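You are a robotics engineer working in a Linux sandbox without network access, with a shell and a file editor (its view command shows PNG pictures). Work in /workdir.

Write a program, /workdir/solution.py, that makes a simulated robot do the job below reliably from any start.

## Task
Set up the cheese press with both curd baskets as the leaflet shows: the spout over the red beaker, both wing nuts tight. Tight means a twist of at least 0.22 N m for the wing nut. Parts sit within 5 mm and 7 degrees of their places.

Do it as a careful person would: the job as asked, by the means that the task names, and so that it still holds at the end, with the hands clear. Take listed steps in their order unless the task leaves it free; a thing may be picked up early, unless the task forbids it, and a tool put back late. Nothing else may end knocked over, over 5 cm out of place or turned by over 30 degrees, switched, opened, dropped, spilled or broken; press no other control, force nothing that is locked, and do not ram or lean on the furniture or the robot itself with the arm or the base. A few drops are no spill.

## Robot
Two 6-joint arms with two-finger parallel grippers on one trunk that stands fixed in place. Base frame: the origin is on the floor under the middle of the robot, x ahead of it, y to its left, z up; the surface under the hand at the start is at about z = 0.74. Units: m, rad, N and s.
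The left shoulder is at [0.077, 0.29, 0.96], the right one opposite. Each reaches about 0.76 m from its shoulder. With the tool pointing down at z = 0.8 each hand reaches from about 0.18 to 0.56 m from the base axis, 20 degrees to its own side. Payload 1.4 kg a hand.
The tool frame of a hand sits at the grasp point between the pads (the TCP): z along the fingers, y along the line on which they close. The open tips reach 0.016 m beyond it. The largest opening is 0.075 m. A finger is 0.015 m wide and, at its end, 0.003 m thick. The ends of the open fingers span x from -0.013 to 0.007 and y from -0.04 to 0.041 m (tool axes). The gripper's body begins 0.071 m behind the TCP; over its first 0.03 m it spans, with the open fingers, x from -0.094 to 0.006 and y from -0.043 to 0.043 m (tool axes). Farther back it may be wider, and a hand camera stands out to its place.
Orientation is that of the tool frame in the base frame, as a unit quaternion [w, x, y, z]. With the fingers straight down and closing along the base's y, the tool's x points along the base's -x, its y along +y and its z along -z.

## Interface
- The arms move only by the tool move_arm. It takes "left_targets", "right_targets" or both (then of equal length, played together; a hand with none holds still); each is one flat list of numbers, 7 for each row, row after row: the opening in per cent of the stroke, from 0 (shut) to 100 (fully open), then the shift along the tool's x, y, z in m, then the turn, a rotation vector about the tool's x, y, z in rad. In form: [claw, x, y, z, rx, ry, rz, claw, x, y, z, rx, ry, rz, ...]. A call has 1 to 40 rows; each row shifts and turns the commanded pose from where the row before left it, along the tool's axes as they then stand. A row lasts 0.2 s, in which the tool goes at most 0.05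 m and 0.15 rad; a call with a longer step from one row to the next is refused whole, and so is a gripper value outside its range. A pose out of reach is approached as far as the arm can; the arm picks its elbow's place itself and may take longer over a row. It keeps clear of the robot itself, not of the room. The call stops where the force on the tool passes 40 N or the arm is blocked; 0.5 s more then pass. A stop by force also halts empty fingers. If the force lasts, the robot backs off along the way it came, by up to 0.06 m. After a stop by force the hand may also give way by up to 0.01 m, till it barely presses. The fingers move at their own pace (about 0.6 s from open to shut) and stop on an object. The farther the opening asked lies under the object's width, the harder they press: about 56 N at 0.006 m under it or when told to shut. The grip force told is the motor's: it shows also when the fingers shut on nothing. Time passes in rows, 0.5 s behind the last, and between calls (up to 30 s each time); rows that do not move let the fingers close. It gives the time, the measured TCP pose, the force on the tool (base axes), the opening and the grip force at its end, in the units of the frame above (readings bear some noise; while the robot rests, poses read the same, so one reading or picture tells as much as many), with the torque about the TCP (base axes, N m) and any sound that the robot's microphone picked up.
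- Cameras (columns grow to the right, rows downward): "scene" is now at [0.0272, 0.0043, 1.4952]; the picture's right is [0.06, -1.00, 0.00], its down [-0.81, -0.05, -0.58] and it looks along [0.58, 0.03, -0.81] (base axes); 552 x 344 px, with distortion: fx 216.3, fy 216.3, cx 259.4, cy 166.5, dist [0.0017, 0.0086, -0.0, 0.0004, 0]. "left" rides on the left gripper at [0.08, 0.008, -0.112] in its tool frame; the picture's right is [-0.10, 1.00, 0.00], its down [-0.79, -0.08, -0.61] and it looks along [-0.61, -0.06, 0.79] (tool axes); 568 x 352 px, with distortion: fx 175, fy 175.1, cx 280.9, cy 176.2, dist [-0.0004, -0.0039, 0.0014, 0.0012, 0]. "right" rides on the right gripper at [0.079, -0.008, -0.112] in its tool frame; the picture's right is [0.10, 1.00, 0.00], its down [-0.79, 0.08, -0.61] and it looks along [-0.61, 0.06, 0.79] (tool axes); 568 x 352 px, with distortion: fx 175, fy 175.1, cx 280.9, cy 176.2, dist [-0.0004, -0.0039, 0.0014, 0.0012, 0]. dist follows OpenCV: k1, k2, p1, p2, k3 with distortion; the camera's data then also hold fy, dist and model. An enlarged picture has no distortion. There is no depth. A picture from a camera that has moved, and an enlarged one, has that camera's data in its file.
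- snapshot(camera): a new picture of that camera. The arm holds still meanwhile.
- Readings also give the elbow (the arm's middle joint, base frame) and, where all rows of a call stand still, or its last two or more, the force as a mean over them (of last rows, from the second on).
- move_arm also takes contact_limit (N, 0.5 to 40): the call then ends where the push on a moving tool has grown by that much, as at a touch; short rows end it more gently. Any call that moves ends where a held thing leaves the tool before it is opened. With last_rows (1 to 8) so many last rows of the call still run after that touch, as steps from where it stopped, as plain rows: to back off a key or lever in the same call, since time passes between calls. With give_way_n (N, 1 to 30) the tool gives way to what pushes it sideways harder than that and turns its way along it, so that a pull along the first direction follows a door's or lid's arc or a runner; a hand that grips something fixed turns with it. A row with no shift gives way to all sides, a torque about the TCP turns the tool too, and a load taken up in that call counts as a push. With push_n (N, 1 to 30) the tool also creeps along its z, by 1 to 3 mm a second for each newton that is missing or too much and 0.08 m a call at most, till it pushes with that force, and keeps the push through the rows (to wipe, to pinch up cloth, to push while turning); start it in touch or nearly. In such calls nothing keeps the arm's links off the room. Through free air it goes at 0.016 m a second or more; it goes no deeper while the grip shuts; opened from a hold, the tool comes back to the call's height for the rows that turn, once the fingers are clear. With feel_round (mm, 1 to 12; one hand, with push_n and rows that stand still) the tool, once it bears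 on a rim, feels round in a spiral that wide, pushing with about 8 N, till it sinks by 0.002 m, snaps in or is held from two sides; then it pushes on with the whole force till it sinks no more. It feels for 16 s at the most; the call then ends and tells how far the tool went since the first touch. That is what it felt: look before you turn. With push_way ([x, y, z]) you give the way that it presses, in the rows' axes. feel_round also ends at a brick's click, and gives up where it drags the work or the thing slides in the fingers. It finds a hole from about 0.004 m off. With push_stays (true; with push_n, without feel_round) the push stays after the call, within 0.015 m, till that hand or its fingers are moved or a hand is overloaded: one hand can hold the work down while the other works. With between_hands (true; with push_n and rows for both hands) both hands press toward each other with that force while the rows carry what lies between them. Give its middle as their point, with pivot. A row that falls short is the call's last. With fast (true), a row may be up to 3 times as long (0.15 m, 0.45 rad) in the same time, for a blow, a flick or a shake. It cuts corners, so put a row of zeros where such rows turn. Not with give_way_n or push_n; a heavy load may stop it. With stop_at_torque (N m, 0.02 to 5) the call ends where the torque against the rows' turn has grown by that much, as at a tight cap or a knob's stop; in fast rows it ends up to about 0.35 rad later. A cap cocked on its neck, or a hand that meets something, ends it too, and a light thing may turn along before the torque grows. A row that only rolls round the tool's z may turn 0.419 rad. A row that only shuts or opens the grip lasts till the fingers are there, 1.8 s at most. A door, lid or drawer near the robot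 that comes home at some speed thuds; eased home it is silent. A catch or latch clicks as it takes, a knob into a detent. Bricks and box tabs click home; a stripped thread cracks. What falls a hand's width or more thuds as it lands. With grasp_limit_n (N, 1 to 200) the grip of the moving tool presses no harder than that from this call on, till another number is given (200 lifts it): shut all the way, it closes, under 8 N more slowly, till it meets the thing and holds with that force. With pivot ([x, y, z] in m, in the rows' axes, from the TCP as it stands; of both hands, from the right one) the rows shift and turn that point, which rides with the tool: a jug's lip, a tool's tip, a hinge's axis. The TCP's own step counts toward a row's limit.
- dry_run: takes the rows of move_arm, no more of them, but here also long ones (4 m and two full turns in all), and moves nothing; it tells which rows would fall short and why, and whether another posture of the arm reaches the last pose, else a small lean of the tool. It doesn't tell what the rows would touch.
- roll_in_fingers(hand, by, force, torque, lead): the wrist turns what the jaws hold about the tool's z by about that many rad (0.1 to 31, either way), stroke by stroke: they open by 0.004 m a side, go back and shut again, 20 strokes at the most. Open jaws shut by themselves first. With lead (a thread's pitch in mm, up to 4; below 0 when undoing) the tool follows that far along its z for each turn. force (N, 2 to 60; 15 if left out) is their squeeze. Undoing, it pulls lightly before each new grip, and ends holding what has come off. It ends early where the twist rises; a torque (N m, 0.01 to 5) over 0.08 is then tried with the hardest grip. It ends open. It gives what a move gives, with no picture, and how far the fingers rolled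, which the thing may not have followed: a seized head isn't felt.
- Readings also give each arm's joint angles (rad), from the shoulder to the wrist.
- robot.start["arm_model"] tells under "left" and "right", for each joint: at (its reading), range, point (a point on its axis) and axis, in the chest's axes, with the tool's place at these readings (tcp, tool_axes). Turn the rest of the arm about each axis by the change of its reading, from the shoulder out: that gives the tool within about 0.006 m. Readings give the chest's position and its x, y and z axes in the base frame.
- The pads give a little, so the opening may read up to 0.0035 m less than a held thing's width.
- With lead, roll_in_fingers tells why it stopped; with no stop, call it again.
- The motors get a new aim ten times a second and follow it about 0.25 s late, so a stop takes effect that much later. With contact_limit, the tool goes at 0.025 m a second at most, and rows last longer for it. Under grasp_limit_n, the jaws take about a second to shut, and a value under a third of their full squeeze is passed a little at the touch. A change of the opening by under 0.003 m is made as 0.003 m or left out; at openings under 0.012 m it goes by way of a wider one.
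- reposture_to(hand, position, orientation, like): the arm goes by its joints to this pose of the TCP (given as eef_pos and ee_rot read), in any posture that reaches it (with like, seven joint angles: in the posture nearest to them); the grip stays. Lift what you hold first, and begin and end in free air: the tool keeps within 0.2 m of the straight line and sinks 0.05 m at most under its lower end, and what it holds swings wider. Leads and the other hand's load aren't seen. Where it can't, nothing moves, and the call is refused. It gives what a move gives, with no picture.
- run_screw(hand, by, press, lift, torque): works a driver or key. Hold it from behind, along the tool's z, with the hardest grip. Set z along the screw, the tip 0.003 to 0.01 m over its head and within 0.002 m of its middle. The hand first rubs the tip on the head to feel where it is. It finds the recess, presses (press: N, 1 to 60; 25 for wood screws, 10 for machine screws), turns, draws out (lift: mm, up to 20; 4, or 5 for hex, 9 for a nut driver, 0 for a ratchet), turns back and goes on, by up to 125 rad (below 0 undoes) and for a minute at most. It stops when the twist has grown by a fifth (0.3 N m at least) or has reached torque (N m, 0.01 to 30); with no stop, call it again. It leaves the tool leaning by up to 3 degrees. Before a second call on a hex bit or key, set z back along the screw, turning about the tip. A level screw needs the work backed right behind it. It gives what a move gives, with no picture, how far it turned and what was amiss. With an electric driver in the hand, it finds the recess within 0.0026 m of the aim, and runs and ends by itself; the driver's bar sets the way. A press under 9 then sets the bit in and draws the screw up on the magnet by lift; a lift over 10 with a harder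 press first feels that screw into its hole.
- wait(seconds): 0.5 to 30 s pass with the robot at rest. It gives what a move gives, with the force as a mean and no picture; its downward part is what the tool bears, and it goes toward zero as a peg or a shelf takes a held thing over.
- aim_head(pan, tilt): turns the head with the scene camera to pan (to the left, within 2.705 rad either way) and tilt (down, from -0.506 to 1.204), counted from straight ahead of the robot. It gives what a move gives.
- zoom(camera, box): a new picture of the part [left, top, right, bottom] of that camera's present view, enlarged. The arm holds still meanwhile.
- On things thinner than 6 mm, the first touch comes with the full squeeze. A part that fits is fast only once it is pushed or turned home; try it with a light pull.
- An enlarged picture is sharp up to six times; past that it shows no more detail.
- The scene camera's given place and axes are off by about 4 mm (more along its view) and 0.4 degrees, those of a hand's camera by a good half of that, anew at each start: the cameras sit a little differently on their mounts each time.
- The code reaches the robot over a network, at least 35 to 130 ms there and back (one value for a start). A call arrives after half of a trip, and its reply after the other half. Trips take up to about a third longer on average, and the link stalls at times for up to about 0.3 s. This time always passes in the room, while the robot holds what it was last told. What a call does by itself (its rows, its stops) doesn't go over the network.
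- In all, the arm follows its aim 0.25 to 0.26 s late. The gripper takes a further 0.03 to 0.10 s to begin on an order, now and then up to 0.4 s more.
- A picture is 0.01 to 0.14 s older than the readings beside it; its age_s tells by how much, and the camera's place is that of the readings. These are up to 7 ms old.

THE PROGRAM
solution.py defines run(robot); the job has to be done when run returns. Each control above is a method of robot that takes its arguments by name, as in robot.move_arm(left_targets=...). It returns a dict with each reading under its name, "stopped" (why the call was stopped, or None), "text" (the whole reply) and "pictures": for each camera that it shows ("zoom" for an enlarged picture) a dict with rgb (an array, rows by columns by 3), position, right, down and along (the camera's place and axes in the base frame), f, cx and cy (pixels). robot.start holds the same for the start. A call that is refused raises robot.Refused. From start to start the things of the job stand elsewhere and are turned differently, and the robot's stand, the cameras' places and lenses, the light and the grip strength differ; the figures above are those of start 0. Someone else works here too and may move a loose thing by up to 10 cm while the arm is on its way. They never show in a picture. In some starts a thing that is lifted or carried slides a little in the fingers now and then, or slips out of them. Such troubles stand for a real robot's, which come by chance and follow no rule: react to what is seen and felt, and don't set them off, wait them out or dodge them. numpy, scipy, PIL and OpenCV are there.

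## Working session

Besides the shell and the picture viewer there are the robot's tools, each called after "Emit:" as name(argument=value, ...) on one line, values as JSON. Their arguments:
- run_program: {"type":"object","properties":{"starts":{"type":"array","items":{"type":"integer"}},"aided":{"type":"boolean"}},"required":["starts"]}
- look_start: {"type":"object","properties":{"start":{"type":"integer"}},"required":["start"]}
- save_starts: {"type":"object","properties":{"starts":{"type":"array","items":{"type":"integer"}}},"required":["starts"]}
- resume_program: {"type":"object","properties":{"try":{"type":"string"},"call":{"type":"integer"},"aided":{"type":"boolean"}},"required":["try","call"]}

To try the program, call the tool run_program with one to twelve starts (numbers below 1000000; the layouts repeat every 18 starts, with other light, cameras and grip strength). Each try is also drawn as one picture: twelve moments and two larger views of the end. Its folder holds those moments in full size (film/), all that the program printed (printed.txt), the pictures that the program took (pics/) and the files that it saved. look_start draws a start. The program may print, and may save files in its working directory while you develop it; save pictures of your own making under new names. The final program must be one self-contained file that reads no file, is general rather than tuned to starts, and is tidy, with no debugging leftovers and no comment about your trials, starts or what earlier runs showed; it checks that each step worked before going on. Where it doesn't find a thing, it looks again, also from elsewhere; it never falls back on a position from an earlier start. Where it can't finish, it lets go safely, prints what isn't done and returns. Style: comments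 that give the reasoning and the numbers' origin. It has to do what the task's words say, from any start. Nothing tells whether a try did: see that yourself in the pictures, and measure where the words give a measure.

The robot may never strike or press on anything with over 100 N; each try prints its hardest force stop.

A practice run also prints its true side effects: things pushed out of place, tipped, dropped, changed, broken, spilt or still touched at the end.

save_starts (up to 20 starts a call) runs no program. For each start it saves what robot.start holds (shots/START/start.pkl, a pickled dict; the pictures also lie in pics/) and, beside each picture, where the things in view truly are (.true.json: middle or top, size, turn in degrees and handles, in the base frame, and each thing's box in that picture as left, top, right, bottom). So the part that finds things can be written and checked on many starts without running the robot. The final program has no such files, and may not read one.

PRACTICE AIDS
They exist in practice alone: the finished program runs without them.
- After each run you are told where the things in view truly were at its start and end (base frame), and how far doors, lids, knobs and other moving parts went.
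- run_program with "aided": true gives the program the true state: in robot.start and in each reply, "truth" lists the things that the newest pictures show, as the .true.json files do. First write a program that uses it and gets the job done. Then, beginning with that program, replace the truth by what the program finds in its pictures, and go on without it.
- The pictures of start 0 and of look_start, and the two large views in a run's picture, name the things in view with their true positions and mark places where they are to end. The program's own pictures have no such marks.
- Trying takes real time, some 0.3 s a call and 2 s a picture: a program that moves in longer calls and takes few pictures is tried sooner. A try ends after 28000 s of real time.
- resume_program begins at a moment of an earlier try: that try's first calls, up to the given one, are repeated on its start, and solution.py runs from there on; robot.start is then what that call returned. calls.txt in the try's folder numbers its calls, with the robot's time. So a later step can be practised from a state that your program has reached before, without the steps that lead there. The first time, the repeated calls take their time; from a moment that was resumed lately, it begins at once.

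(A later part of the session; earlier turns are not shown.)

```bash
cd /workdir; cat src/s7_grasps.py src/s8_swing.py
```

```text
# ---------------------------------------------------------------------------- grasps
# A tool that points straight down reaches only 0.37 m at the rods' height, so every pinch comes
# in many leans about its closing line, which stays level.

LEANS = np.r_[-50:30:10, 30:61:5] * DEG
HOVER = 0.04    # the hand comes and goes by this much straight up


def aloft(tool, height):
    """The tool raised; right at the shoulder plate it also comes forward, clear of its edge."""
    forward = max(height - 0.02, 0) / 2 * (tool[..., 0, 3] < 0.195)
    return rise(height) @ shift(np.multiply.outer(forward, [1, 0, 0])) @ tool


class Pinch:
    """A family of grasps on one kind of part, as tool poses in the part's axes.

    tools has one row for each turn that leaves the part looking the same, so a part taken by
    one entry of a column may be set down by any other.  widths (mm) bound the opening that
    tells of a good hold.  A scraping pinch first sets the fingertips on the table.  A rough one
    leaves it to chance how the part comes to lie in the fingers.
    """

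    def __init__(self, model, tools, symmetry, widths, opening, force=200, burden=0, scrapes=False,
                 rough=False):
        self.widths, self.opening = np.multiply(widths, MM), opening * MM
        self.force, self.burden, self.scrapes, self.rough = force, burden, scrapes or rough, rough
        balls = hand_balls(self.opening)
        tools = tools.reshape(-1, 4, 4)
        free = [(model.distance(carry(tool, balls[:, :3])) - balls[:, 3]).min() > 1 * MM
                for tool in tools]
        self.turns = spin(Z, np.arange(symmetry) * 2 * np.pi / symmetry)[:, None]
        self.tools = self.turns @ tools[free]

    def fits(self, width):
        return self.widths[0] < width < self.widths[1]


def pinches_at(places, floor, headings=(0,)):
    """Tool poses over the places (mm), with the fingers' lowest corner at the floor's height."""
    leaning = spin(Y, -LEANS) @ DOWN @ shift(-PAD)
    leaning = rise(floor * MM - carry(leaning, TIP_CORNERS)[..., 2].min(1)) @ leaning
    places = shift([(x * MM, y * MM, 0) for x, y in places])
    return places[:, None, None] @ spin(Z, np.multiply(headings, DEG))[:, None] @ leaning


def rim_pinch(model, radius, floor, symmetry=36, **options):
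    tools = pinches_at([(0, radius)], floor, (0, 180))
    if symmetry == 1:
        tools = spin(Z, np.arange(0, 360, 10) * DEG)[:, None, None, None] @ tools
    return Pinch(model, tools, symmetry, (0.3, 8), 18, **options)


def all_round(height, line, overlap):
    """Tool poses all round a closing line at this height (mm) on the nut's axis.

    The fingertips reach by overlap (mm) beyond that line.  A nut that lies is pinched near
    whichever corner of the fingertips is then the lower one.
    """
    tools = rise(height * MM) @ line @ spin(Y, np.arange(0, 360, 5) * DEG)[:, None]
    lower = tools[..., 1, 0] * np.sign(tools[..., 1, 2])    # the sine of the lean
    return tools @ shift(np.multiply.outer(np.interp(lower, [-0.3, 0, 0.3], [2, 0, -4]),
                                           [MM, 0, 0]) - [0, 0, (16 - overlap) * MM])


ACROSS_WINGS, ALONG_THREAD = spin(Z, np.pi / 2), spin(X, np.array([[[90]], [[-90]]]) * DEG)
PINCHES = {
    BEAKER: [Pinch(BEAKER, pinches_at([(0, 0)], 16), 36, (39, 47), 60, force=15),
             rim_pinch(BEAKER, 21, 22, force=15, burden=0.5)],
    TRAY: [rim_pinch(TRAY, 53.7, 7, symmetry=1)],
    PLATE: [rim_pinch(PLATE, 53.7, 14)],
    BASKET: [rim_pinch(BASKET, 46, 36)],
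    FOLLOWER: [Pinch(FOLLOWER, pinches_at([(0, 0)], 15), 36, (37, 46), 58)],
    BAR: [Pinch(BAR, pinches_at([(-x, 0), (x, 0)], 4), 2, (30, 37), 52, burden=(x / 45) ** 2)
          for x in (5, 20, 40, 60)],
    WASHER: [Pinch(WASHER, pinches_at([(0, 0)], -4), 36, (18, 26), 36, force=25),
             Pinch(WASHER, pinches_at([(0, 0)], 1.5), 36, (18, 26), 36, force=25, burden=3,
                   scrapes=True)],
    NUT: [Pinch(NUT, all_round(15.5, ACROSS_WINGS, 10), 2, (38, 47), 58, force=35),
          Pinch(NUT, all_round(15.5, ACROSS_WINGS, 5.5), 2, (38, 47), 58, force=35, burden=1),
          Pinch(NUT, all_round(14, ACROSS_WINGS, 3), 2, (38, 47), 58, force=35, burden=4),
          Pinch(NUT, all_round(10, ALONG_THREAD, 5.5), 2, (8, 24), 42, force=35, burden=2)]}
# For a small part that none of these reaches: from any side, and if need be with less overlap.
ROUGH = {model: [Pinch(model, pinches_at({(-aside, 0), (aside, 0)}, model.core[2] / MM - depth), 24,
                       (2, 47), opening, force=35, burden=aside / 2 + 7 - depth, rough=True)
                 for aside, depth in product((0, 6), (7, 4, 1.5))]
         for model, opening in ((NUT, 58), (WASHER, 38))}


def hand_room(world, arm, joints, opening, ignore, caution):
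    """The hand's clearance from all but one thing; negative where it would touch the table."""
    centres, radii = arm.balls(joints, opening)
    # The fingertips are placed to a millimetre; parts farther from them need more room.
    radii = radii + caution * np.r_[(0.016 - hand_balls(0)[:, 2]) / 20, [0.01] * 10].clip(0, 0.01)
    room = np.full(len(joints), -1.0)
    above = (centres[..., 2] - radii).min(1) > TABLE
    room[above] = world.clearance(centres[above], radii,
                                  [thing for thing in world.things if thing is not ignore])
    # The robot checks the commanded pose, which leads the tool by some millimetres.
    own = arm.own_room(joints[room > 0], opening) - (3 + 6 * caution) * MM
    room[room > 0] = np.minimum(room[room > 0], own)
    return room


def hand_costs(world, arm, tools, opening, ignore, hover, caution=1):
    """How awkward each tool pose is, by reach, room, lean and view; infinite if it will not do."""
    shape, tools = tools.shape[:-2], tools.reshape(-1, 4, 4)
    costs = np.full(len(tools), np.inf)
    joints = arm.solve(np.stack([aloft(tools, height) for height in sorted({0, hover / 2, hover})]))
    slack, room = leeway(joints).min(0), np.full(len(tools), FAR)
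    fit = np.flatnonzero(slack > 0.04 * caution)
    for level in joints:
        room[fit] = np.minimum(room[fit],
                               hand_room(world, arm, level[fit], opening, ignore, caution))
        fit = fit[room[fit] > 1 * MM]
    lean = np.arccos(-tools[fit, 2, 2].clip(-1, 1))
    eyes = carry(aloft(tools[fit], hover / 2), arm.camera.local[:3, 3])
    blind = CHASSIS.hides(tools[fit, :3, 3] - [0, 0, TABLE], eyes - [0, 0, TABLE])
    costs[fit] = (0.06 / slack[fit] + 3 * MM / room[fit] + lean ** 2
                  + 0.3 * (tools[fit, 2, 0] > 0.1) + 3 * blind)
    return costs.reshape(shape)


def best_tools(world, arm, thing, pose, tools, opening, hover=HOVER, caution=1, tips=(0,),
               spins=(0,)):
    """With the part at this pose: the cost of the best entry in each column, and that entry.

    The part may also be tipped about the closing line by any of the tips, and turned about its
    own axis by any of the spins (degrees).
    """
    tips = np.multiply(tips, DEG)[:, None, None]
    tipping = nudge(tips[..., None] * tools[..., :3, 1] @ np.eye(3, 6, 3))
    tools = spin(Z, np.multiply(spins, DEG))[:, None, None, None] @ tipping @ tools
    costs = hand_costs(world, arm, pose @ tools, opening, thing, hover, caution) + 10 * tips ** 2
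    costs = costs.reshape(-1, costs.shape[-1])
    best = costs.argmin(0), np.arange(costs.shape[1])
    return costs[best], tools.reshape(*costs.shape, 4, 4)[best]


class Station:
    """A pose of a part, with the best grasp of each column there, for both arms."""

    def __init__(self, world, thing, pose, burden=0, pinches=PINCHES, **freedom):
        self.costs, self.tools = {}, {}
        for key in product(world.arms, pinches[thing.model]):
            arm, pinch = key
            costs, self.tools[key] = best_tools(world, arm, thing, pose, pinch.tools, pinch.opening,
                                                **freedom)
            # After a trouble, chance has a say, so that the same grasp is not tried forever.
            whim = world.troubles * (RANDOM.random() + RANDOM.random(len(costs)) / 2) / 2
            self.costs[key] = costs + (pinch.burden + burden) / 2 + whim

    def least(self):
        return min(costs.min() for costs in self.costs.values())


class Carry:
    """The cheapest grasp that takes a part from one station to another."""

    def __init__(self, start, end):
        totals = {key: start.costs[key] + end.costs[key] for key in start.costs}
        key = self.arm, self.pinch = min(totals, key=lambda key: totals[key].min())
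        column = totals[key].argmin()
        self.cost, self.tool = totals[key][column], start.tools[key][column]


HAND_OVER = 4   # the cost of one more grasp, on the scale of hand_costs


def next_station(start, spots, end, toll):
    """The cost of the cheapest way from start to end by any of the spots, and its next station.

    The way without any spot costs a toll.
    """
    stations = [start, *spots, end]
    costs = np.array([np.concatenate(list(station.costs.values())) for station in stations])
    legs = np.array([(row + costs).min(1) for row in costs]) + HAND_OVER
    legs[-1, 0] += toll
    total, before = dijkstra(legs, indices=len(stations) - 1, return_predecessors=True)
    return total[0], stations[max(before[0], 0)]




# ---------------------------------------------------------------------------- wing nuts
# The hand straddles the nut with its closing line level, shuts, and swings clockwise about the rod.
# It holds the nut by the wings' tips, or by the hub with the wings between the fingers.  At any
# other angle the shutting fingers would wedge the nut round, and with a tight nut the whole press.

PITCH = 1.25 * MM   # of an M8 thread
STRADDLE = 58 * MM
NOTCH = 5 * DEG     # a swing is planned in such steps
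# The twist (N m) beyond that of free running at which the nut is tight.  It is about twice what
# the task asks, as the motors tell it only roughly; the press turns on the table at about 1.
TIGHT = 0.42


class Swing:
    """One hand's swing about a nut.

    Far from the shoulder the wrist's ranges allow it only if the lean changes on the way.
    """

    def __init__(self, world, arm, nut):
        self.arm, self.nut = arm, nut
        bearing = np.arctan2(*(nut.pose() - arm.foot)[1::-1, 3])
        headings, leans = bearing - np.arange(-30, 31) * NOTCH, np.arange(17) * NOTCH
        tools = self.poses(headings[:, None], leans)
        costs = hand_costs(world, arm, tools, STRADDLE, nut, 0)
        costs[arm.solve(tools)[..., 2] < -0.72] = np.inf    # a swing overshoots at the elbow
        changes = np.abs(np.subtract.outer(leans, leans)) / NOTCH
        tolls = np.where(changes < 2.5, 0.05 * changes ** 2, np.inf)
        best, paths = (0, []), [(0, [])] * len(leans)
        for row, gains in enumerate(1 - costs / 10):
            offers = np.array([worth for worth, _ in paths]) - tolls
            paths = [(offer.max() + gain, paths[offer.argmax()][1] + [(row, column)])
                     if gain > -np.inf else (0, [])
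                     for column, (offer, gain) in enumerate(zip(offers, gains))]
            best = max(best, *paths)
        rows, columns = np.array(best[1] or [(0, 0)]).T
        # From 100 degrees on, two strokes make half a turn, so only the best 110 are used.
        count = min(len(rows), 23)
        window = np.convolve(costs[rows, columns], np.ones(count), 'valid')
        kept = slice(window.argmin(), window.argmin() + count)
        self.start, self.leans = headings[rows[kept][0]], leans[columns[kept]]
        self.span, self.cost = (count - 1) * NOTCH, window.min() / count
        self.swung = self.span / 2

    def poses(self, headings, leans):
        """Tool poses with the fingers' lowest corner 3 mm over the washer, centred on the hub."""
        beyond = np.interp(leans, np.array([0, 30, 45, 65, 90]) * DEG, [-7.5, -3, 1, 8, 12])
        above = np.interp(leans, np.array([60, 90]) * DEG, [3, 7])
        return (shift(self.nut.pose()[:3, 3]) @ spin(Z, headings)
                @ shift(np.stack([beyond, 0 * beyond, above], -1) * MM)
                @ spin(Y, -leans) @ DOWN @ shift(-TIP_CORNERS[0]))

    def tool(self, swung):
        """The tool's pose (or poses) after it has swung so far."""
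        return self.poses(self.start - swung,
                          np.interp(swung, np.arange(len(self.leans)) * NOTCH, self.leans))

    def move(self, end, sink=0):
        swung = np.linspace(self.swung, end, int(abs(end - self.swung) / NOTCH) + 2)[1:]
        self.swung = end
        self.arm.sweep(rise(-sink) @ self.tool(swung), 12 * MM)

    def enter(self):
        """Centres the open fingers round the nut; they clear its wings by 7 mm."""
        self.arm.settle(self.tool(self.swung), within=1 * MM)
        if length(self.arm.miss(self.tool(self.swung), PAD)) > 7 * MM:
            raise Trouble('a finger is caught on the wing nut')

    def clear(self):
        """The tool's pose when it is drawn back from the nut."""
        return self.tool(self.swung) @ rise(-0.03)

    def bite(self):
        """Swings back as far as a hold can be had, and shuts.  Returns the wings' play there.

        The tips hold with the wings -6 to 5 degrees ahead of the closing line.  The hub holds
        from 75 to 102 degrees; under load the wings then fall back to 66, against the fingers.
        """
        ahead = (self.start + np.pi / 2 - heading(self.nut.pose()) + 6 * DEG) % np.pi - 6 * DEG
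        by_tips = ahead < 75 * DEG
        self.move(max(0, ahead - (5 if by_tips else 102) * DEG))
        self.enter()
        self.arm.grip(0, grasp_limit_n=200)
        if self.arm.width < 1.5 * MM:
            raise Trouble('the fingers missed the wing nut on its rod')
        return 0 if by_tips else ahead - self.swung - 66 * DEG

    def stroke(self, step, sink, twists):
        """Turns the nut on, feeling after each step.  Returns how far, and whether it is tight.

        The hand aims lower by sink, to keep a nut down till its thread has taken.
        twists gathers the readings, most of which are those of free running.  At its stop the
        nut and the wrist together yield a degree for 0.08 N m.
        """
        arm, play = self.arm, self.bite()
        first, width, twist, strained = self.swung, arm.width, 0, 0
        with suppress(Slip):
            if sink:
                self.move(first, sink)
            # The limit on strained steps is for a press that turns before the twist is reached.
            while self.swung < self.span and twist < TIGHT and strained < play + 16 * DEG:
                size = step if twist < TIGHT / 3 else 2 * DEG
                self.move(min(self.span, self.swung + size), sink)
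                twist = arm.wrench[5] - np.median(twists)
                twists.append(arm.wrench[5])
                strained = strained + size if twist > TIGHT / 2 else 0
        tight = abs(arm.width - width) < 3 * MM and (
            twist > TIGHT or twist > 0.7 * TIGHT and strained > play + 16 * DEG)
        turned = self.swung - first
        arm.grip(STRADDLE)
        self.nut.local = self.nut.local @ rise(-PITCH * turned / (2 * np.pi))
        self.move(self.span / 2)
        return turned, tight
```

```bash
cd /workdir; sed -n 1,380p src/s9_job.py
```

```text
# ---------------------------------------------------------------------------- finding the parts

def parked(arm):
    return np.array([1.5 * arm.sign, 0, -0.1, -0.3, 0, 0])


class Surveyor(World):
    """Finds the parts and the arms' errors."""

    def park(self, arm):
        """Swings the arm out to its side, where it hides nothing on the table."""
        if travel_cost(arm.joints, parked(arm)) > 0.03:
            self.travel(arm, parked(arm))

    def unfold(self):
        """Raises both hands straight up, then parks them, before anything has been seen."""
        for arm in self.arms:
            raised = arm.joints - [0, 0.5, 0, 0, 0, 0]
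            with suppress(Trouble):     # a planned route then has to do it
                for goal in (raised, np.r_[parked(arm)[0], raised[1:]], parked(arm)):
                    arm.follow(np.linspace(arm.aim(), goal, 20)[1:], 40 * MM)

    def viewpoints(self, arm, points, distance, room, leans=(-0.3, 0.8), count=600):
        """Random postures in which the arm's camera looks at a point from about that far."""
        bearing = np.arctan2(*(points - arm.foot[:3, 3]).T[1::-1])
        tools = (spin(Z, bearing + RANDOM.normal(0, 0.6, count))
                 @ spin(Y, -RANDOM.uniform(*leans, count)) @ DOWN
                 @ spin(Z, RANDOM.normal(0, 0.6, count)))
        # The point is to lie in the picture's upper half, which the hand does not fill.
        sight = RANDOM.normal([0, -0.3, 1], [0.25, 0.15, 0], (count, 3))
        sight *= (distance * RANDOM.uniform(0.8, 1.25, count) / length(sight))[:, None]
        tools[:, :3, 3] = points - (tools @ arm.camera.local @ shift(sight))[:, :3, 3]
        joints = arm.solve(tools)
        joints = joints[leeway(joints) > 0.08]
        return joints[self.room(arm, joints, arm.opening) > room][:40] if len(joints) else []

    def calibrate(self, arm):
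        """Learns the arm's errors by looking at the press from where they show most."""
        def worth(joints):
            effort = 1 + travel_cost(arm.joints, joints)
            with arm.as_if_at(joints):
                doubt = self.belief.doubt(arm.camera, self.press).diagonal()
                seen = self.outline(arm.camera, self.press)[1]
            return np.sqrt(doubt[:3].sum() + 0.04 * doubt[3:].sum()) * seen ** 2 / effort

        self.park(self.other(arm))
        views = 0
        for _ in range(12):
            choices = self.viewpoints(arm, carry(self.press.pose(), [0, 0, 0.08]), 0.32,
                                      0.049 if views < 2 else 0.035)
            if len(choices):
                self.travel(arm, max(choices, key=worth))
                views += self.sees(arm.camera, self.press)
            if views == 6:
                return
        raise Trouble(f'the {arm.side} hand does not see the press')

    def search(self, camera, zoom):
        """Finds missing things in their order till one fails; returns where that one might be."""
        view = Search(self, camera, zoom)
        for thing in sorted(self.missing, key=lambda thing: list(KINDS).index(thing.model)):
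            leads = view.find(thing, KINDS[thing.model])
            if thing in self.missing and thing.last is not None and thing.model in TOPPLED:
                leads += view.find(thing, TOPPLED[thing.model])
            if thing in self.missing and thing.model is LEAFLET:
                self.missing.remove(thing)      # it stands beyond the parts and is not needed
            elif thing in self.missing:
                return thing, leads
        return None, []

    def in_sight(self, arm, joints, points, distance):
        """How well the hand's camera would see each point: 1 if from near by and above."""
        with arm.as_if_at(joints):
            eye, pixels = arm.camera.pose()[:3, 3], arm.camera.pixels(points)
            seen = np.all((pixels > 30) & (pixels < arm.camera.size - 30), 1)
            seen[seen] = ~self.hidden(points[seen], eye, arms=[arm])
        away = length(eye - points)
        return seen * np.minimum(1, distance / away) * np.sqrt(abs(eye[2] - points[:, 2]) / away)

    def visit(self, points, distance, weights=1):
        """Takes a hand to where it sees the points best, by their weights; returns its camera."""
        def worth(view):
            # The calibration has few views with the tool leaning toward the shoulder.
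            inward = view[1][1:4].sum() > 0.3
            return weights @ self.in_sight(*view, points, distance) * (1 - 0.3 * inward)

        weights = weights * np.ones(len(points))
        targets = RANDOM.choice(points, 600, p=weights / weights.sum())
        views = [(arm, joints) for arm, farther in product(self.arms, (1, 1.5))
                 for joints in self.viewpoints(arm, targets, farther * distance, 0.03, (-0.7, 1))]
        if not views:
            raise Trouble('neither hand gets a view')
        arm, joints = max(views, key=worth)
        self.park(self.other(arm))
        self.travel(arm, joints)
        return arm.camera

    def match(self, camera, thing, parent, poses, *doubts):
        """Looks for a missing thing near each of these poses; True if it is found."""
        if parent:
            self.look(camera, [parent])
        thing.put(parent, poses[0], np.zeros((6, 6)))
        thing.loosen(thing.doubts(*doubts))
        # More than the usual score is asked for, as the parts have like edges.
        if self.suppose(camera, thing, thing.local @ inverse(poses[0]) @ poses,
                        least=FOUND + 0.15, share=0.2):
            self.regain(thing)
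        return thing in self.things

    def seek(self, thing, parent, poses, *doubts):
        """The same with a hand, which is first brought near."""
        points = np.concatenate(carry(poses, thing.model.hull))
        points = points[::len(points) // 500 + 1]
        camera = self.visit(points, 0.17 + length(points - points.mean(0)).max())
        return self.match(camera, thing, parent, poses, *doubts)

    def make_sure(self, thing):
        """A second look at a thing that has just been found, from near by."""
        if thing in self.things:
            last = thing.last
            self.lose(thing)
            thing.last = last
            self.seek(thing, None, thing.pose()[None], 6, 3, 3, 6)
        return thing in self.things

    def locate(self, thing, sights):
        """Places a small part where three lines of sight to its tint meet, however it lies."""
        eyes, leads = np.swapaxes(sights, 0, 1)
        rays = (leads - eyes) / length(leads - eyes)[:, None]
        places = np.concatenate(leads + np.multiply.outer(np.arange(-30, 31) * MM, rays))
        misses = length(np.cross(places[:, None] - eyes, rays))
        votes = np.exp(-(misses / (8 * MM)) ** 2).sum(1)
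        votes *= self.clearance(places[:, None], 0, self.things) > 2 * MM
        if votes.max() > 2.5:
            foot = places[votes.argmax()] - thing.model.core
            thing.put(None, shift(foot.clip([-1, -1, TABLE], None)), np.zeros((6, 6)))
            self.regain(thing)
            thing.vague = True

    def peek(self, thing, leads):
        """Looks for the thing with the hands, first where the scene camera does not see."""
        grid = np.stack(np.meshgrid(np.arange(0.13, 0.75, 0.025), np.arange(-0.6, 0.75, 0.025),
                                    TABLE + 5 * MM), -1).reshape(-1, 3)
        grid = grid[self.clearance(grid[:, None], 0, self.things[1:]) > 0.01]
        chances = 0.02 + self.hidden(grid, self.scene.pose()[:3, 3])
        sights = [(self.scene.pose()[:3, 3], lead) for lead in leads[:3]]
        for view in range(10):
            weights = chances * (1 + 10 * sum(length(grid - lead) < 0.09 for lead in leads))
            camera = self.visit(grid, 0.3, weights)
            chances *= 1 - 0.9 * (self.in_sight(camera.arm, camera.arm.joints, grid, 0.3) > 0.6)
            missed = list(self.missing)
            fresh = self.search(camera, 2)[1][:3]
            leads, sights = leads + fresh[:1], sights + [(camera.pose()[:3, 3], at) for at in fresh]
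            for found in missed:
                self.make_sure(found)
            if thing in self.missing and thing.model is NUT and view > 2 and sights:
                self.locate(thing, sights)
            if thing in self.things:
                return
        raise Trouble(f'a {thing.model.name} is not found')

    def landings(self, thing):
        """Poses in which a part may rest on others, if it fell from where it was last.

        At each place it takes the tilt that brings its middle lowest.
        """
        model, last, cell = thing.model, thing.last, 4 * MM
        across, levels = np.arange(-50, 51) * cell, TABLE + np.arange(0, 0.21, 3 * MM)
        grid = np.stack(np.meshgrid(across, across, 0, indexing='ij'), -1) + [*last[:2, 3], 0]
        tops = np.max([level * (self.clearance(grid + [0, 0, level], 0, self.things[1:]) < cell / 2)
                       for level in levels], 0).clip(TABLE)
        tilts = [(0, 0, 0, a, b, 0) for a, b in product(np.arange(-28, 29, 4) * DEG, repeat=2)]
        turns = nudge(tilts) @ spin(Z, heading(last))
        points, poses = carry(turns, np.concatenate([model.solid, model.hull])), []
        for place in np.array(list(product(range(-4, 5), repeat=2))) * 0.018:
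            if length(place) < 0.075:
                cells = np.rint((points[..., :2] + place) / cell).astype(int) + 50
                heights = (tops[cells[..., 0], cells[..., 1]] - points[..., 2]).max(1)
                best = np.argmin(heights + turns[:, 2, :3] @ model.middle)
                poses.append(shift([*last[:2, 3] + place, heights[best]]) @ turns[best])
        return np.array(poses)

    def trace(self, thing):
        """Looks round where a large part was last, as it may lie askew or on another."""
        guess = thing, None, self.landings(thing), 8, 4, 5, 15
        self.match(self.scene, *guess)
        return self.make_sure(thing) or any(self.seek(*guess) and self.make_sure(thing)
                                            for _ in range(2))

    def survey(self, fallen=None):
        """Finds all that is missing; the part that was handled last may have fallen."""
        while self.missing:
            for arm in self.arms:
                self.park(arm)
            thing, leads = self.search(self.scene, 3)
            if thing and thing.last is not None:
                thing.put(None, thing.last, np.zeros((6, 6)))
                thing.loosen(thing.rests(3, 5))
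                if thing is not fallen and self.outline(self.scene, thing)[1] < 0.5:
                    self.regain(thing)      # it was not seen because another part lies on it
                elif not KINDS[thing.model].small:
                    self.trace(thing)
            if thing in self.missing:
                self.peek(thing, leads)


# ---------------------------------------------------------------------------- carrying

CAUTIONS = (1, 0.6, 0.3, 0)     # if no grasp has the usual room, one with less has to do
# A part that lies deep in the fingers is let go this far short, as the fingertips land first.
SHORT = (3 * MM, 10 * MM)


class Seat:
    """Where a kind of part is to go: a pose on the base, which is the press or the table.

    The part has a close fit from entry (mm) above it, and is let go at drop above it.  It rests
    on the part in another seat, and inside that can only be play off its middle.  rods are those
    that it goes down on.
    """

    def __init__(self, model, base, place, entry=3, on=None, play=None, drop=0, rods=(), burden=0,
                 **freedom):
        self.model, self.base, self.place, self.on, self.play = model, base, place, on, play
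        self.entry, self.drop, self.rods, self.burden = entry * MM, drop * MM, rods, burden
        self.freedom = dict(freedom, hover=max(entry - drop + 18, 30) * MM)
        self.part = None
        # What it rests on leaves a follower or the plate no play; a rod centres its part anyway.
        self.slack = (8 if rods else 3.5 if play and play < 1 else 2.3) * MM

    def guides(self):
        return [guide for guide in (self.on and self.on.part, self.base) if guide]

    def pose(self):
        place = self.place.copy()
        if self.play:
            off = (inverse(self.base.pose()) @ self.on.part.pose())[:2, 3]
            place[:2, 3] = off * max(0, 1 - self.play * MM / (length(off) + 1e-9))
        return self.base.pose() @ place

    def station(self, world, thing, caution):
        station = Station(world, thing, rise(self.drop) @ self.pose(), self.burden,
                          caution=caution, **self.freedom)
        station.seat = self
        return station

    def arrival(self, world, arm):
        """The turn with which the held part best arrives, as it has come to lie in the fingers."""
        pinch, grasp = arm.way.pinch, arm.way.roll @ inverse(arm.held.local)
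        for short, caution in product(SHORT, CAUTIONS):
            cost, tool = best_tools(world, arm, arm.held, rise(self.drop + short) @ self.pose(),
                                    pinch.turns @ grasp, pinch.opening, caution=caution,
                                    **self.freedom)
            if cost[0] < np.inf:
                return tool[0] @ inverse(grasp)
        raise Trouble(f'the {self.model.name} has slid too far in the fingers')

    def holds(self, thing):
        """Whether the part sits here, well within the task's 5 mm and 7 degrees."""
        off = inverse(self.base.pose() @ self.place) @ thing.pose()
        askew = abs(heading(off)) if self.model is TRAY else 0
        if self.model is NUT:   # it goes on down its thread
            off[2, 3] = max(off[2, 3], 0)
        return (length(off[:2, 3]) < self.slack and abs(off[2, 3]) < 3 * MM
                and max(tilt(off), askew) < 5 * DEG)


# Aims (mm) for a part that catches: along the camera's sight, where it judges worst, and across.
RETRIES = [(0, 0), (1.2, 0), (-1.2, 0), (0, 0), (2.4, 0), (-2.4, 0), (0, 1.2), (0, -1.2)]
# In the hand's pictures, a washer or a nut that is on its rod seems 0.6 mm nearer than the rod.
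ROD_RETRIES = [(-0.6 - along, across) for along, across in RETRIES]


class Porter(Surveyor):
    """Takes parts from place to place."""

    def spots(self, thing, count):
        """Seats on free table, between the thing and the places where parts have stood.

        A nut is let go up to 25 degrees off upright, as it rights itself from 45.  It may also
        lie, but then it rolls onto one wing, which makes for a poor hold.
        """
        model, others = thing.model, [other for other in self.things if other is not thing]
        corners = self.ground[RANDOM.integers(len(self.ground), size=(20 * count, 4))]
        corners[:, 0] = here = thing.pose()[:3, 3]
        places = np.einsum('ni,nij->nj', RANDOM.dirichlet([2, 1, 1, 1], len(corners)), corners)
        poses = spin(Z, RANDOM.uniform(-np.pi, np.pi, len(places)))
        if model is NUT:
            poses[::3] = poses[::3] @ spin(X, np.pi / 2)
        poses[:, :3, 3] = places * [1, 1, 0]
        poses = rise(TABLE - carry(poses, model.hull)[..., 2].min(1)) @ poses
        shares = np.linspace(0, 1, 4)[:, None, None]
        points = (model.middle + shares * (model.hull - model.middle)).reshape(-1, 3)
        free = self.clearance(carry(poses, points), 0, others) > 0.025
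        free &= places[:, 0] > 0.21     # the table ends under the shoulder plate's edge
        return [Seat(model, self.table, rise(-TABLE) @ pose,
                     burden=5 * length(pose[:3, 3] - here) + 4 * tilt(pose),
                     tips=(0, -13, 13, -25, 25) if model is NUT and tilt(pose) < 1 else (0,))
                for pose in poses[free][:count]]

    def station(self, thing, caution=1):
        """Where the thing is now, with no more than this caution."""
        for caution in CAUTIONS[CAUTIONS.index(caution):]:
            station = Station(self, thing, thing.level(), caution=caution)
            if station.least() < np.inf:
                break
        return station

    def rough_way(self, thing):
        """A rough grasp on a small part, if it has clearly more room than any proper one.

        It also serves for a part whose pose is not known, or where proper ones keep failing.
        """
        if thing.model not in ROUGH or thing.parent is self.press:
            return None
        stuck = thing.vague or self.troubles > 2 and RANDOM.random() < 0.4
        for caution, less in zip(CAUTIONS, (*CAUTIONS[1:], 0)):
            if not stuck and Station(self, thing, thing.level(), caution=less).least() < np.inf:
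                return None
            station = Station(self, thing, thing.level(rough=True), 0, ROUGH, caution=caution)
            if station.least() < np.inf:
                return Carry(station, station)
        return None

    def plan(self, parts, seat, ghosts=()):
        """Which of the parts to take, how, and whither: to the seat, or first to a spot.

        With ghosts it goes to a spot, from which it can go on when they have become real.
        A nut that lies is better stood up first, for a deeper grasp at any lean; one that has
        rolled is held too poorly to go far.  A rough grasp only serves to put the part away.
        """
        ways = [self.rough_way(thing) for thing in parts]
        if all(ways):
            return parts[0], ways[0], None
        parts = [thing for thing, way in zip(parts, ways) if not way]
        for caution, count in zip((1, *CAUTIONS), (0, 40, 80, 120, 200)):
            choices = []
            for thing in parts:
                start = self.station(thing, caution)
                with self.imagining(ghosts):
                    *spots, end = [place.station(self, thing, caution)
                                   for place in (*self.spots(thing, count), seat)]
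                toll = np.inf if ghosts or abs(thing.roll()) > 8 * DEG else 6 * thing.lies()
                choices.append((*next_station(start, spots, end, toll), thing, start))
            cost, station, thing, start = min(choices, key=lambda choice: choice[0])
            if cost < (np.inf if count else 2.5 * HAND_OVER):
                return thing, Carry(start, station), station.seat
        self.suspect = thing    # it may not be quite where it is thought to be
        raise Trouble(f'neither arm can bring the {seat.model.name} to its place')

    def move(self, thing, way, seat):
        self.suspect = thing
        self.pick_up(thing, way)
        if seat:
            self.set_down(way.arm, seat)
        else:
            self.put_away(way.arm)

    def pick_up(self, thing, way):
        arm, name, rough = way.arm, thing.model.name, way.pinch.rough

        def tool(height):
            return aloft(thing.level(rough) @ way.tool, height)

        self.park(self.other(arm))
        arm.opening = way.pinch.opening
        self.travel(arm, tool(HOVER))
        arm.way, lean = way, tilt(tool(0))
        for height in (HOVER, 0.022):
            arm.settle(tool(height), within=2 * MM)
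            there = thing.vague or self.confirms(arm, thing) or rough
            # If the part proves to be tilted, the grasp would tilt the hand with it.
            if not there or abs(tilt(tool(0)) - lean) > 8 * DEG:
                raise Trouble(f'the {name} is not where it was')
        arm.settle(tool(0.018), within=1 * MM)
        floor = -5 * MM if way.pinch.scrapes or thing.lies() else 0
        if arm.lower(tool(floor), stride=5 * MM) + floor > 3 * MM:
            raise Trouble(f'the fingers met something on their way round the {name}')
        arm.grip(0, grasp_limit_n=way.pinch.force)
        if not way.pinch.fits(arm.width):
```

```bash
cd /workdir; sed -n 381,760p src/s9_job.py
```

```text
            raise Trouble(f'the fingers missed the {name}')
        thing.put(arm, thing.level(rough) if rough else thing.pose(), thing.doubts(1.5, 1.5, 3, 3))
        way.roll = spin(Z, thing.roll())
        arm.held = thing
        arm.glide(aloft(arm.pose(), HOVER))
        self.look(arm.camera, [thing])

    def watch(self, arm, seat, cameras):
        """Looks at the held part together with what it has to fit."""
        thing, guides = arm.held, seat.guides()
        thing.loosen(thing.doubts(0.3, 0.3, 0.5, 0.3))
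        for guide in guides:    # the press creeps when it is touched
            guide.loosen(guide.doubts(0.2, 0.05, 0.05, 0.1))
        tips = [carry(self.press.pose(), [x * MM, 0, (ROD_TOP + 8) * MM]) for x in seat.rods]
        views = [tip + 0.03 * np.r_[np.eye(3), -np.eye(3)] for tip in tips] or [np.concatenate(
            [carry(pose, thing.model.hull) for pose in (thing.pose(), seat.pose())])]
        if seat.rods and self.scene in cameras:
            self.look(self.scene, [self.press])
        scores = [self.look(camera, [thing] + guides, view) for camera in cameras for view in views]
        seen = np.any([[(score or 0) > FOUND for score in row] for row in scores], 0)
        if not seen[0]:
            raise Trouble(f'the {thing.model.name} is not seen in the hand')
        return seen[1:].any()

    def set_down(self, arm, seat):
        """Lines the held part up over its seat, lowers it, and lets go once it is seen there."""
        thing, turn = arm.held, seat.arrival(self, arm)

        def tool(height, aside=(0, 0)):
            grasp = arm.way.roll @ inverse(thing.local)
            return shift([*aside, height]) @ seat.pose() @ turn @ grasp

        self.travel(arm, tool(seat.entry + 0.022))
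        if seat.base is self.table:     # nothing has to fit here, so it only feels for the top
            arm.settle(tool(0.02), thing.local[:3, 3], within=2 * MM)
            # If spot after spot seems taken, it is the part that hangs lower than was thought.
            if arm.lower(tool(-0.01), thing.local[:3, 3]) > 0.025 + 4 * MM * self.troubles:
                raise Trouble('that spot on the table is not free')
            return self.let_go(arm, seat, turn)
        arm.settle(tool(seat.entry + 0.02), thing.local[:3, 3], within=1.5 * MM)
        if not self.watch(arm, seat, [arm.camera, self.scene]):
            raise Trouble('the press is not where it was')
        for along, across in ROD_RETRIES if len(seat.rods) == 1 else RETRIES:
            arm.settle(tool(seat.entry + 0.008), thing.local[:3, 3], within=1 * MM)
            self.watch(arm, seat, [arm.camera, self.scene])
            sight = thing.pose()[:3, 3] - arm.camera.pose()[:3, 3]
            aside = spin(Z, np.arctan2(sight[1], sight[0]))[:2, :2] @ [along * MM, across * MM]
            point = thing.local[:3, 3]
            arm.settle(tool(seat.entry + 0.004, aside), point, within=0.5 * MM)
            if seat.entry > 0.01 and arm.lower(tool(seat.entry - 5 * MM, aside), point,
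                                               stride=1.5 * MM if seat.rods else 3 * MM) > 1 * MM:
                continue
            with suppress(Slip):    # a nut stays behind where it meets the thread
                arm.lower(tool(seat.drop or -3 * MM), point, guided=bool(seat.rods))
            self.watch(arm, seat, [arm.camera])
            off = inverse(seat.pose()) @ thing.pose()
            # A part that is to slide the last bit only has to be well on its rod.
            left = seat.entry - 4 * MM if seat.drop else 3 * MM
            if off[2, 3] < left and length(off[:2, 3]) < max(4 * MM, seat.slack):
                return self.let_go(arm, seat, turn)
        raise Trouble(f'the {thing.model.name} does not go into its place')

    def let_go(self, arm, seat, turn):
        thing = arm.held
        with suppress(Slip):
            arm.glide(rise(1 * MM) @ arm.pose())
        pose = thing.pose()
        arm.grip(arm.way.pinch.opening)
        arm.held = None
        if thing.lies():
            pose = rise(seat.pose()[2, 3] - pose[2, 3]) @ pose
        else:
            pose = upright(seat.pose() @ turn if seat.rods else pose, seat.pose()[2, 3])
        doubt = thing.rests(2, 3) if seat.base is self.table else thing.doubts(1.5, 1.5, 1.5, 2)
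        if seat.rods:   # it is on the rods within its holes' play, wherever it has pushed them
            doubt = thing.doubts(0.4, 1, 1, 0.25 if thing.model is BAR else 4)
            self.press.loosen(self.press.rests(1, 0.5))
        thing.put(seat.base, pose, doubt)
        arm.glide(rise(HOVER) @ arm.pose())
        restless, arm.way = thing.lies() or arm.way.pinch.rough, None
        if restless or not any([self.sees(camera, thing) for camera in (arm.camera, self.scene)]):
            if seat.base is not self.table:
                raise Trouble(f'the {thing.model.name} is not seen where it was let go')
            self.park(arm)      # it may have rolled or tipped over, so it is searched for anew
            self.lose(thing)
            self.survey(thing)

    def put_away(self, arm):
        """Sets the held part down on the table, where there is room to take it up again.

        It is set down as it is seen in the fingers; failing that, as it was taken.
        """
        thing, way = arm.held, arm.way
        seen = not way.pinch.rough and way.pinch.fits(arm.width) and self.sees(arm.camera, thing)
        spots = self.spots(thing, 200)
        poses = np.array([spot.pose() for spot in spots])
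        room = self.clearance(poses[:, None, :3, 3] + [0, 0, 0.08], 0.04,
                              [other for other in self.things if other is not thing])
        for grasp in (way.roll @ inverse(thing.local) if seen else way.tool, way.tool):
            tools = rise(SHORT[-1]) @ poses @ way.pinch.turns[:2] @ grasp
            costs = hand_costs(self, arm, tools, way.pinch.opening, thing, HOVER).min(0)
            if costs.min() < np.inf:
                break
        thing.local = inverse(grasp) @ way.roll
        self.set_down(arm, spots[np.argmin(costs + [spot.burden for spot in spots] - 60 * room)])

    def clear_hands(self):
        """Gets both hands empty and parked, from wherever a trouble has left them."""
        for arm in self.arms:
            # A part that has shifted in the fingers is kept, unless it may be a rod that they hold.
            at_press = self.clearance(carry(arm.pose(), PAD)[None], 0, [self.press]) < 12 * MM
            if arm.held and not arm.way.pinch.fits(arm.width) and (arm.width < 2 * MM or at_press):
                self.lose(arm.held)
                arm.held = None
            if arm.way:
                with suppress(Trouble):
                    if not arm.held:
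                        arm.grip(arm.way.pinch.opening)
                    arm.glide(aloft(arm.pose(), HOVER))
            if arm.held:
                self.put_away(arm)
            arm.way = None
        for arm in self.arms:
            self.park(arm)

    def recover(self):
        """Checks on everything that is in view, and searches for what is not where it was."""
        self.clear_hands()
        for thing in self.things[1:]:
            if thing is self.suspect and thing.parent is not self.press:
                self.lose(thing)
            elif (thing is self.suspect or thing.parent is not self.press) and (
                    self.outline(self.scene, thing)[1] > 0.5 and thing.model is not LEAFLET
                    and not self.sees(self.scene, thing)):
                self.lose(thing)
        thing = self.suspect
        for seat in self.seats:     # a part that was lost near its seat may well sit in it
            if (thing in self.missing and seat.model is thing.model and seat.part in (None, thing)
                    and (not seat.on or seat.on.part)
                    and length((thing.last - seat.pose())[:3, 3]) < 0.09):
                turns = np.arange(6 if thing.model is NUT else 1) * np.pi / 6
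                self.seek(thing, self.press, seat.pose() @ spin(Z, turns), 2, 4, 4, 10)
        self.survey(thing)


# ---------------------------------------------------------------------------- the job

REACH = 0.55    # farther from both shoulders than this, a hand cannot swing round a rod
PULL = 0.035    # the press is drawn nearer by this much at most, well within the task's 5 cm


class Job(Porter):

    def __init__(self, robot):
        super().__init__(robot)
        self.press, self.ground = self.missing[0], None
        self.suspect = None     # the part last handled
        self.twists = [0.12]    # what the motors read while a nut runs free
        self.ghosts = [Thing(self.belief, model, np.eye(4)) for model in (PRESS, STACK)]
        self.seats = []

        def seat(model, x, y, z, entry, **options):
            self.seats.append(Seat(model, self.press, shift([x * MM, y * MM, z * MM]), entry,
                                   **options))
            return self.seats[-1]

        # The leaflet's order.  The heights add up from the parts' sizes.
        seat(BEAKER, 0, RING_Y, PLINTH, 3)
        below = seat(TRAY, 0, 0, PEDESTAL, 7)
        for model, z, entry, play in ((BASKET, 62, 14, 3), (FOLLOWER, 90, 24, 0.5),
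                                      (PLATE, 115, 7, 0.3), (BASKET, 126, 14, 3),
                                      (FOLLOWER, 154, 24, 0.5)):
            below = seat(model, 0, 0, z, entry, on=below, play=play)
        self.bar = seat(BAR, 0, 0, 186, 37, rods=(-ROD_X, ROD_X))
        for x in (-ROD_X, ROD_X):   # the fingers reach below a washer, so it slides the last bit
            seat(WASHER, x, 0, 204, 19, on=self.bar, drop=7, rods=[x], tips=(0, -10, 10, -20, 20))
        # A rod's top 11 mm have no thread.
        self.nuts = [seat(NUT, x, 0, 212, 11, on=self.bar, rods=[x], spins=range(0, 180, 15))
                     for x in (-ROD_X, ROD_X)]
        self.undone = [f'the {seat.model.name} is not in place' for seat in self.seats]
        self.undone.append('the wing nuts are not tight')

    def insist(self, step, *arguments):
        """Does a step; after a trouble it sorts things out and begins that step anew."""
        for self.troubles in range(10):
            try:
                if self.troubles:
                    self.recover()
                return step(*arguments)
            except Trouble as trouble:
                print(f'Trouble: {trouble}.')
        raise Trouble('ten tries have failed')

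    def work(self):
        self.unfold()
        self.insist(self.get_ready)
        # The far nut comes first, as the hand passes close over the near rod to turn it.
        self.nuts.sort(key=lambda seat: -seat.pose()[0, 3])
        for seat in self.seats[:-2]:
            for nut in self.all(NUT):
                self.insist(self.make_way, nut)
            if seat is self.bar:
                self.insist(self.draw_near, self.press.pose()[:3, 3].copy())
            self.insist(self.fill, seat)
            self.undone.pop(0)
        # Each nut is run down before the next is tightened, so that the bar comes down level.
        self.insist(self.screw, self.nuts[0], False)
        self.undone.pop(0)
        self.insist(self.screw, self.nuts[1], True)
        self.undone.pop(0)
        for seat in 3 * self.nuts:
            if self.insist(self.screw, seat, True) < 60 * DEG:
                break
        self.undone.pop(0)
        self.inspect()

    def inspect(self):
        """A last look at the beaker and the spout; the stack itself is clamped by now."""
        self.clear_hands()
        for seat in self.seats[:2]:
            seat.part.loosen(seat.part.rests(1, 1))
            score, seat.slack = self.look(self.scene, [seat.part])[0], 5 * MM
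            if score is not None and score < FOUND or not seat.holds(seat.part):
                self.undone.append(f'the {seat.model.name} is not seen in its place')

    def get_ready(self):
        self.look(self.scene, [self.table])
        self.search(self.scene, 3)
        if self.press in self.missing:
            raise Trouble('the press is not found')
        for arm in self.arms:
            self.calibrate(arm)
        self.survey()
        self.ground = np.array([thing.pose()[:3, 3] for thing in self.things
                                if thing.model not in (CHASSIS, LEAFLET)])

    def fill(self, seat):
        """Brings a part to the seat, by way of the table where one grasp will not do."""
        taken = [other.part for other in self.seats if other is not seat]
        for _ in range(5):
            parts = [part for part in self.all(seat.model) if part not in taken]
            there = [part for part in parts if part.parent is self.press]
            if there and seat.holds(there[0]):
                seat.part = there[0]
                return
            if there:   # each new grasp may shift what is below, so less is asked of the next try
                seat.slack = max(seat.slack, min(seat.slack + 1.2 * MM, 4.7 * MM))
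            # The part last handled goes first, as it may have fallen onto another.
            last = [part for part in parts if part is self.suspect]
            self.move(*self.plan(there or last or parts, seat))
        raise Trouble(f'the {seat.model.name} does not stay in its place')

    def pull(self):
        """The arm that is to draw the press nearer, and the shift: none if both rods are near."""
        ways = [min([(arm, (arm.foot - seat.pose())[:3, 3] * [1, 1, 0]) for arm in self.arms],
                    key=lambda way: length(way[1])) for seat in self.nuts]
        arm, way = max(ways, key=lambda way: length(way[1]))
        return arm, way / length(way) * PULL * (length(way) > REACH)

    def make_way(self, nut):
        """Sets a nut aside if the finished stack would shut it in."""
        for ghost in self.ghosts:
            ghost.local = shift(self.pull()[1]) @ self.press.pose()
        with self.imagining(self.ghosts):
            shut_in = Station(self, nut, nut.level()).least() > 2 * HAND_OVER
        if shut_in and (self.station(nut).least() < np.inf or self.rough_way(nut)):
            self.move(*self.plan([nut], self.nuts[0], self.ghosts))

    def draw_near(self, origin):
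        """Pulls the press nearer by a rod, held so low that it slides and does not tip."""
        arm, pull = self.pull()
        if not pull.any() or length(self.press.pose()[:3, 3] - origin) > PULL / 4:
            return
        grips = shift([(x * MM, 0, z * MM) for x in (-ROD_X, ROD_X) for z in (75, 90, 105)])
        tools = (self.press.pose() @ grips[:, None, None]
                 @ spin(Z, np.arange(0, 360, 10) * DEG)[:, None]
                 @ spin(Y, np.array([-60, -67, -74]) * DEG) @ DOWN @ rise(-5 * MM))
        tools = tools.reshape(-1, 4, 4)
        costs = sum(hand_costs(self, arm, poses, 0.03, ignore, 0) for poses, ignore in (
            (tools, None), (tools @ rise(-0.04), None), (shift(pull) @ tools, self.press)))
        if costs.min() == np.inf:
            return
        grip = inverse(self.press.pose()) @ tools[costs.argmin()]
        self.park(self.other(arm))
        arm.opening = 0.03
        self.travel(arm, self.press.pose() @ grip @ rise(-0.04))
        if not self.sees(arm.camera, self.press):
            raise Trouble('the press is not where it was')
        arm.settle(self.press.pose() @ grip, within=1 * MM)
        start = arm.pose()
        try:
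            arm.grip(0, grasp_limit_n=200)
            # The soft arm stretches by a few centimetres before the press follows.
            for share in np.arange(0.15, 2.5, 0.15):
                arm.glide(shift(share * pull) @ start, 3 * MM)
                if (arm.pose() - start)[:3, 3] @ pull > 0.9 * PULL ** 2:
                    break
        finally:
            moved = shift((arm.pose() - start)[:3, 3])
            arm.glide(moved @ start)
            arm.grip(0.03)
            arm.glide(moved @ start @ rise(-0.04))
        # It has turned about the rod by some degrees as it trailed.
        rod = shift([np.sign(grip[0, 3]) * ROD_X * MM, 0, 0])
        turns = rod @ spin(Z, np.arange(-12, 13, 4) * DEG) @ inverse(rod)
        poses = moved @ self.press.pose() @ turns
        self.press.loosen(self.press.rests(4, 2))
        if not (self.suppose(self.scene, self.press, poses) and self.sees(arm.camera, self.press)):
            raise Trouble('the press is not seen after the pull')

    def screw(self, seat, tight):
        """Sets a nut on and turns it down to its washer, or till it is tight; returns how far."""
        self.fill(seat)
        nut, bar = seat.part, self.bar.part
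        self.suspect = nut
        swing = max((Swing(self, arm, nut) for arm in self.arms),
                    key=lambda swing: swing.span - swing.cost / 2)
        arm, total, fast = swing.arm, 0, False
        if swing.span < 90 * DEG:
            raise Trouble('neither hand can swing round the wing nut')

        def height():
            """Finds the wings; returns how far the nut is above its washer.

            Under one nut alone the bar gives way and tilts, so a level bar's height counts too.
            """
            nut.loosen(np.diag(sigmas(0.1, 0.3, 0.1, 10) ** 2))
            bar.loosen(bar.doubts(0.2, 0.15, 0.1, 0.1))
            self.press.loosen(self.press.rests(0.5, 0.3))
            turns = nut.local @ spin(Z, np.arange(6) * np.pi / 6)
            if not self.suppose(arm.camera, nut, turns, [bar, self.press]):
                raise Trouble('the wing nut is not seen on its rod')
            over_bar = inverse(np.array([bar.local, self.bar.place])) @ nut.local
            return over_bar[:, 2, 3].min() - BAR.height - WASHER.height

        self.park(self.other(arm))
        arm.opening = STRADDLE
        self.travel(arm, swing.clear())
        height()
        arm.settle(swing.clear(), within=1.5 * MM)
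        try:
            swing.enter()
            for _ in range(70):     # 7 mm of thread are 35 of the shortest strokes
                above = height()
                if fast and above < 2.5 * MM or not tight and above < 0.5 * MM:
                    return total
                # The stop comes about a millimetre after the washer is touched.
                step = 6 if above < 1 * MM else 25 if above < 2.5 * MM else 180
                turned, fast = swing.stroke(step * DEG, 5 * MM * (above > 5 * MM), self.twists)
                total += turned
            raise Trouble('the wing nut does not come down')
        finally:
            arm.grip(STRADDLE)
            arm.glide(swing.clear())


def run(robot):
    job = Job(robot)
    try:
        job.work()
    except (Trouble, robot.Refused) as trouble:
        print(f'Given up: {trouble}.')
    for _ in range(3):
        with suppress(Trouble, robot.Refused):
            job.clear_hands()
    print('Not done: ' + '; '.join(job.undone) + '.' if job.undone else 'The press is set up.')
```

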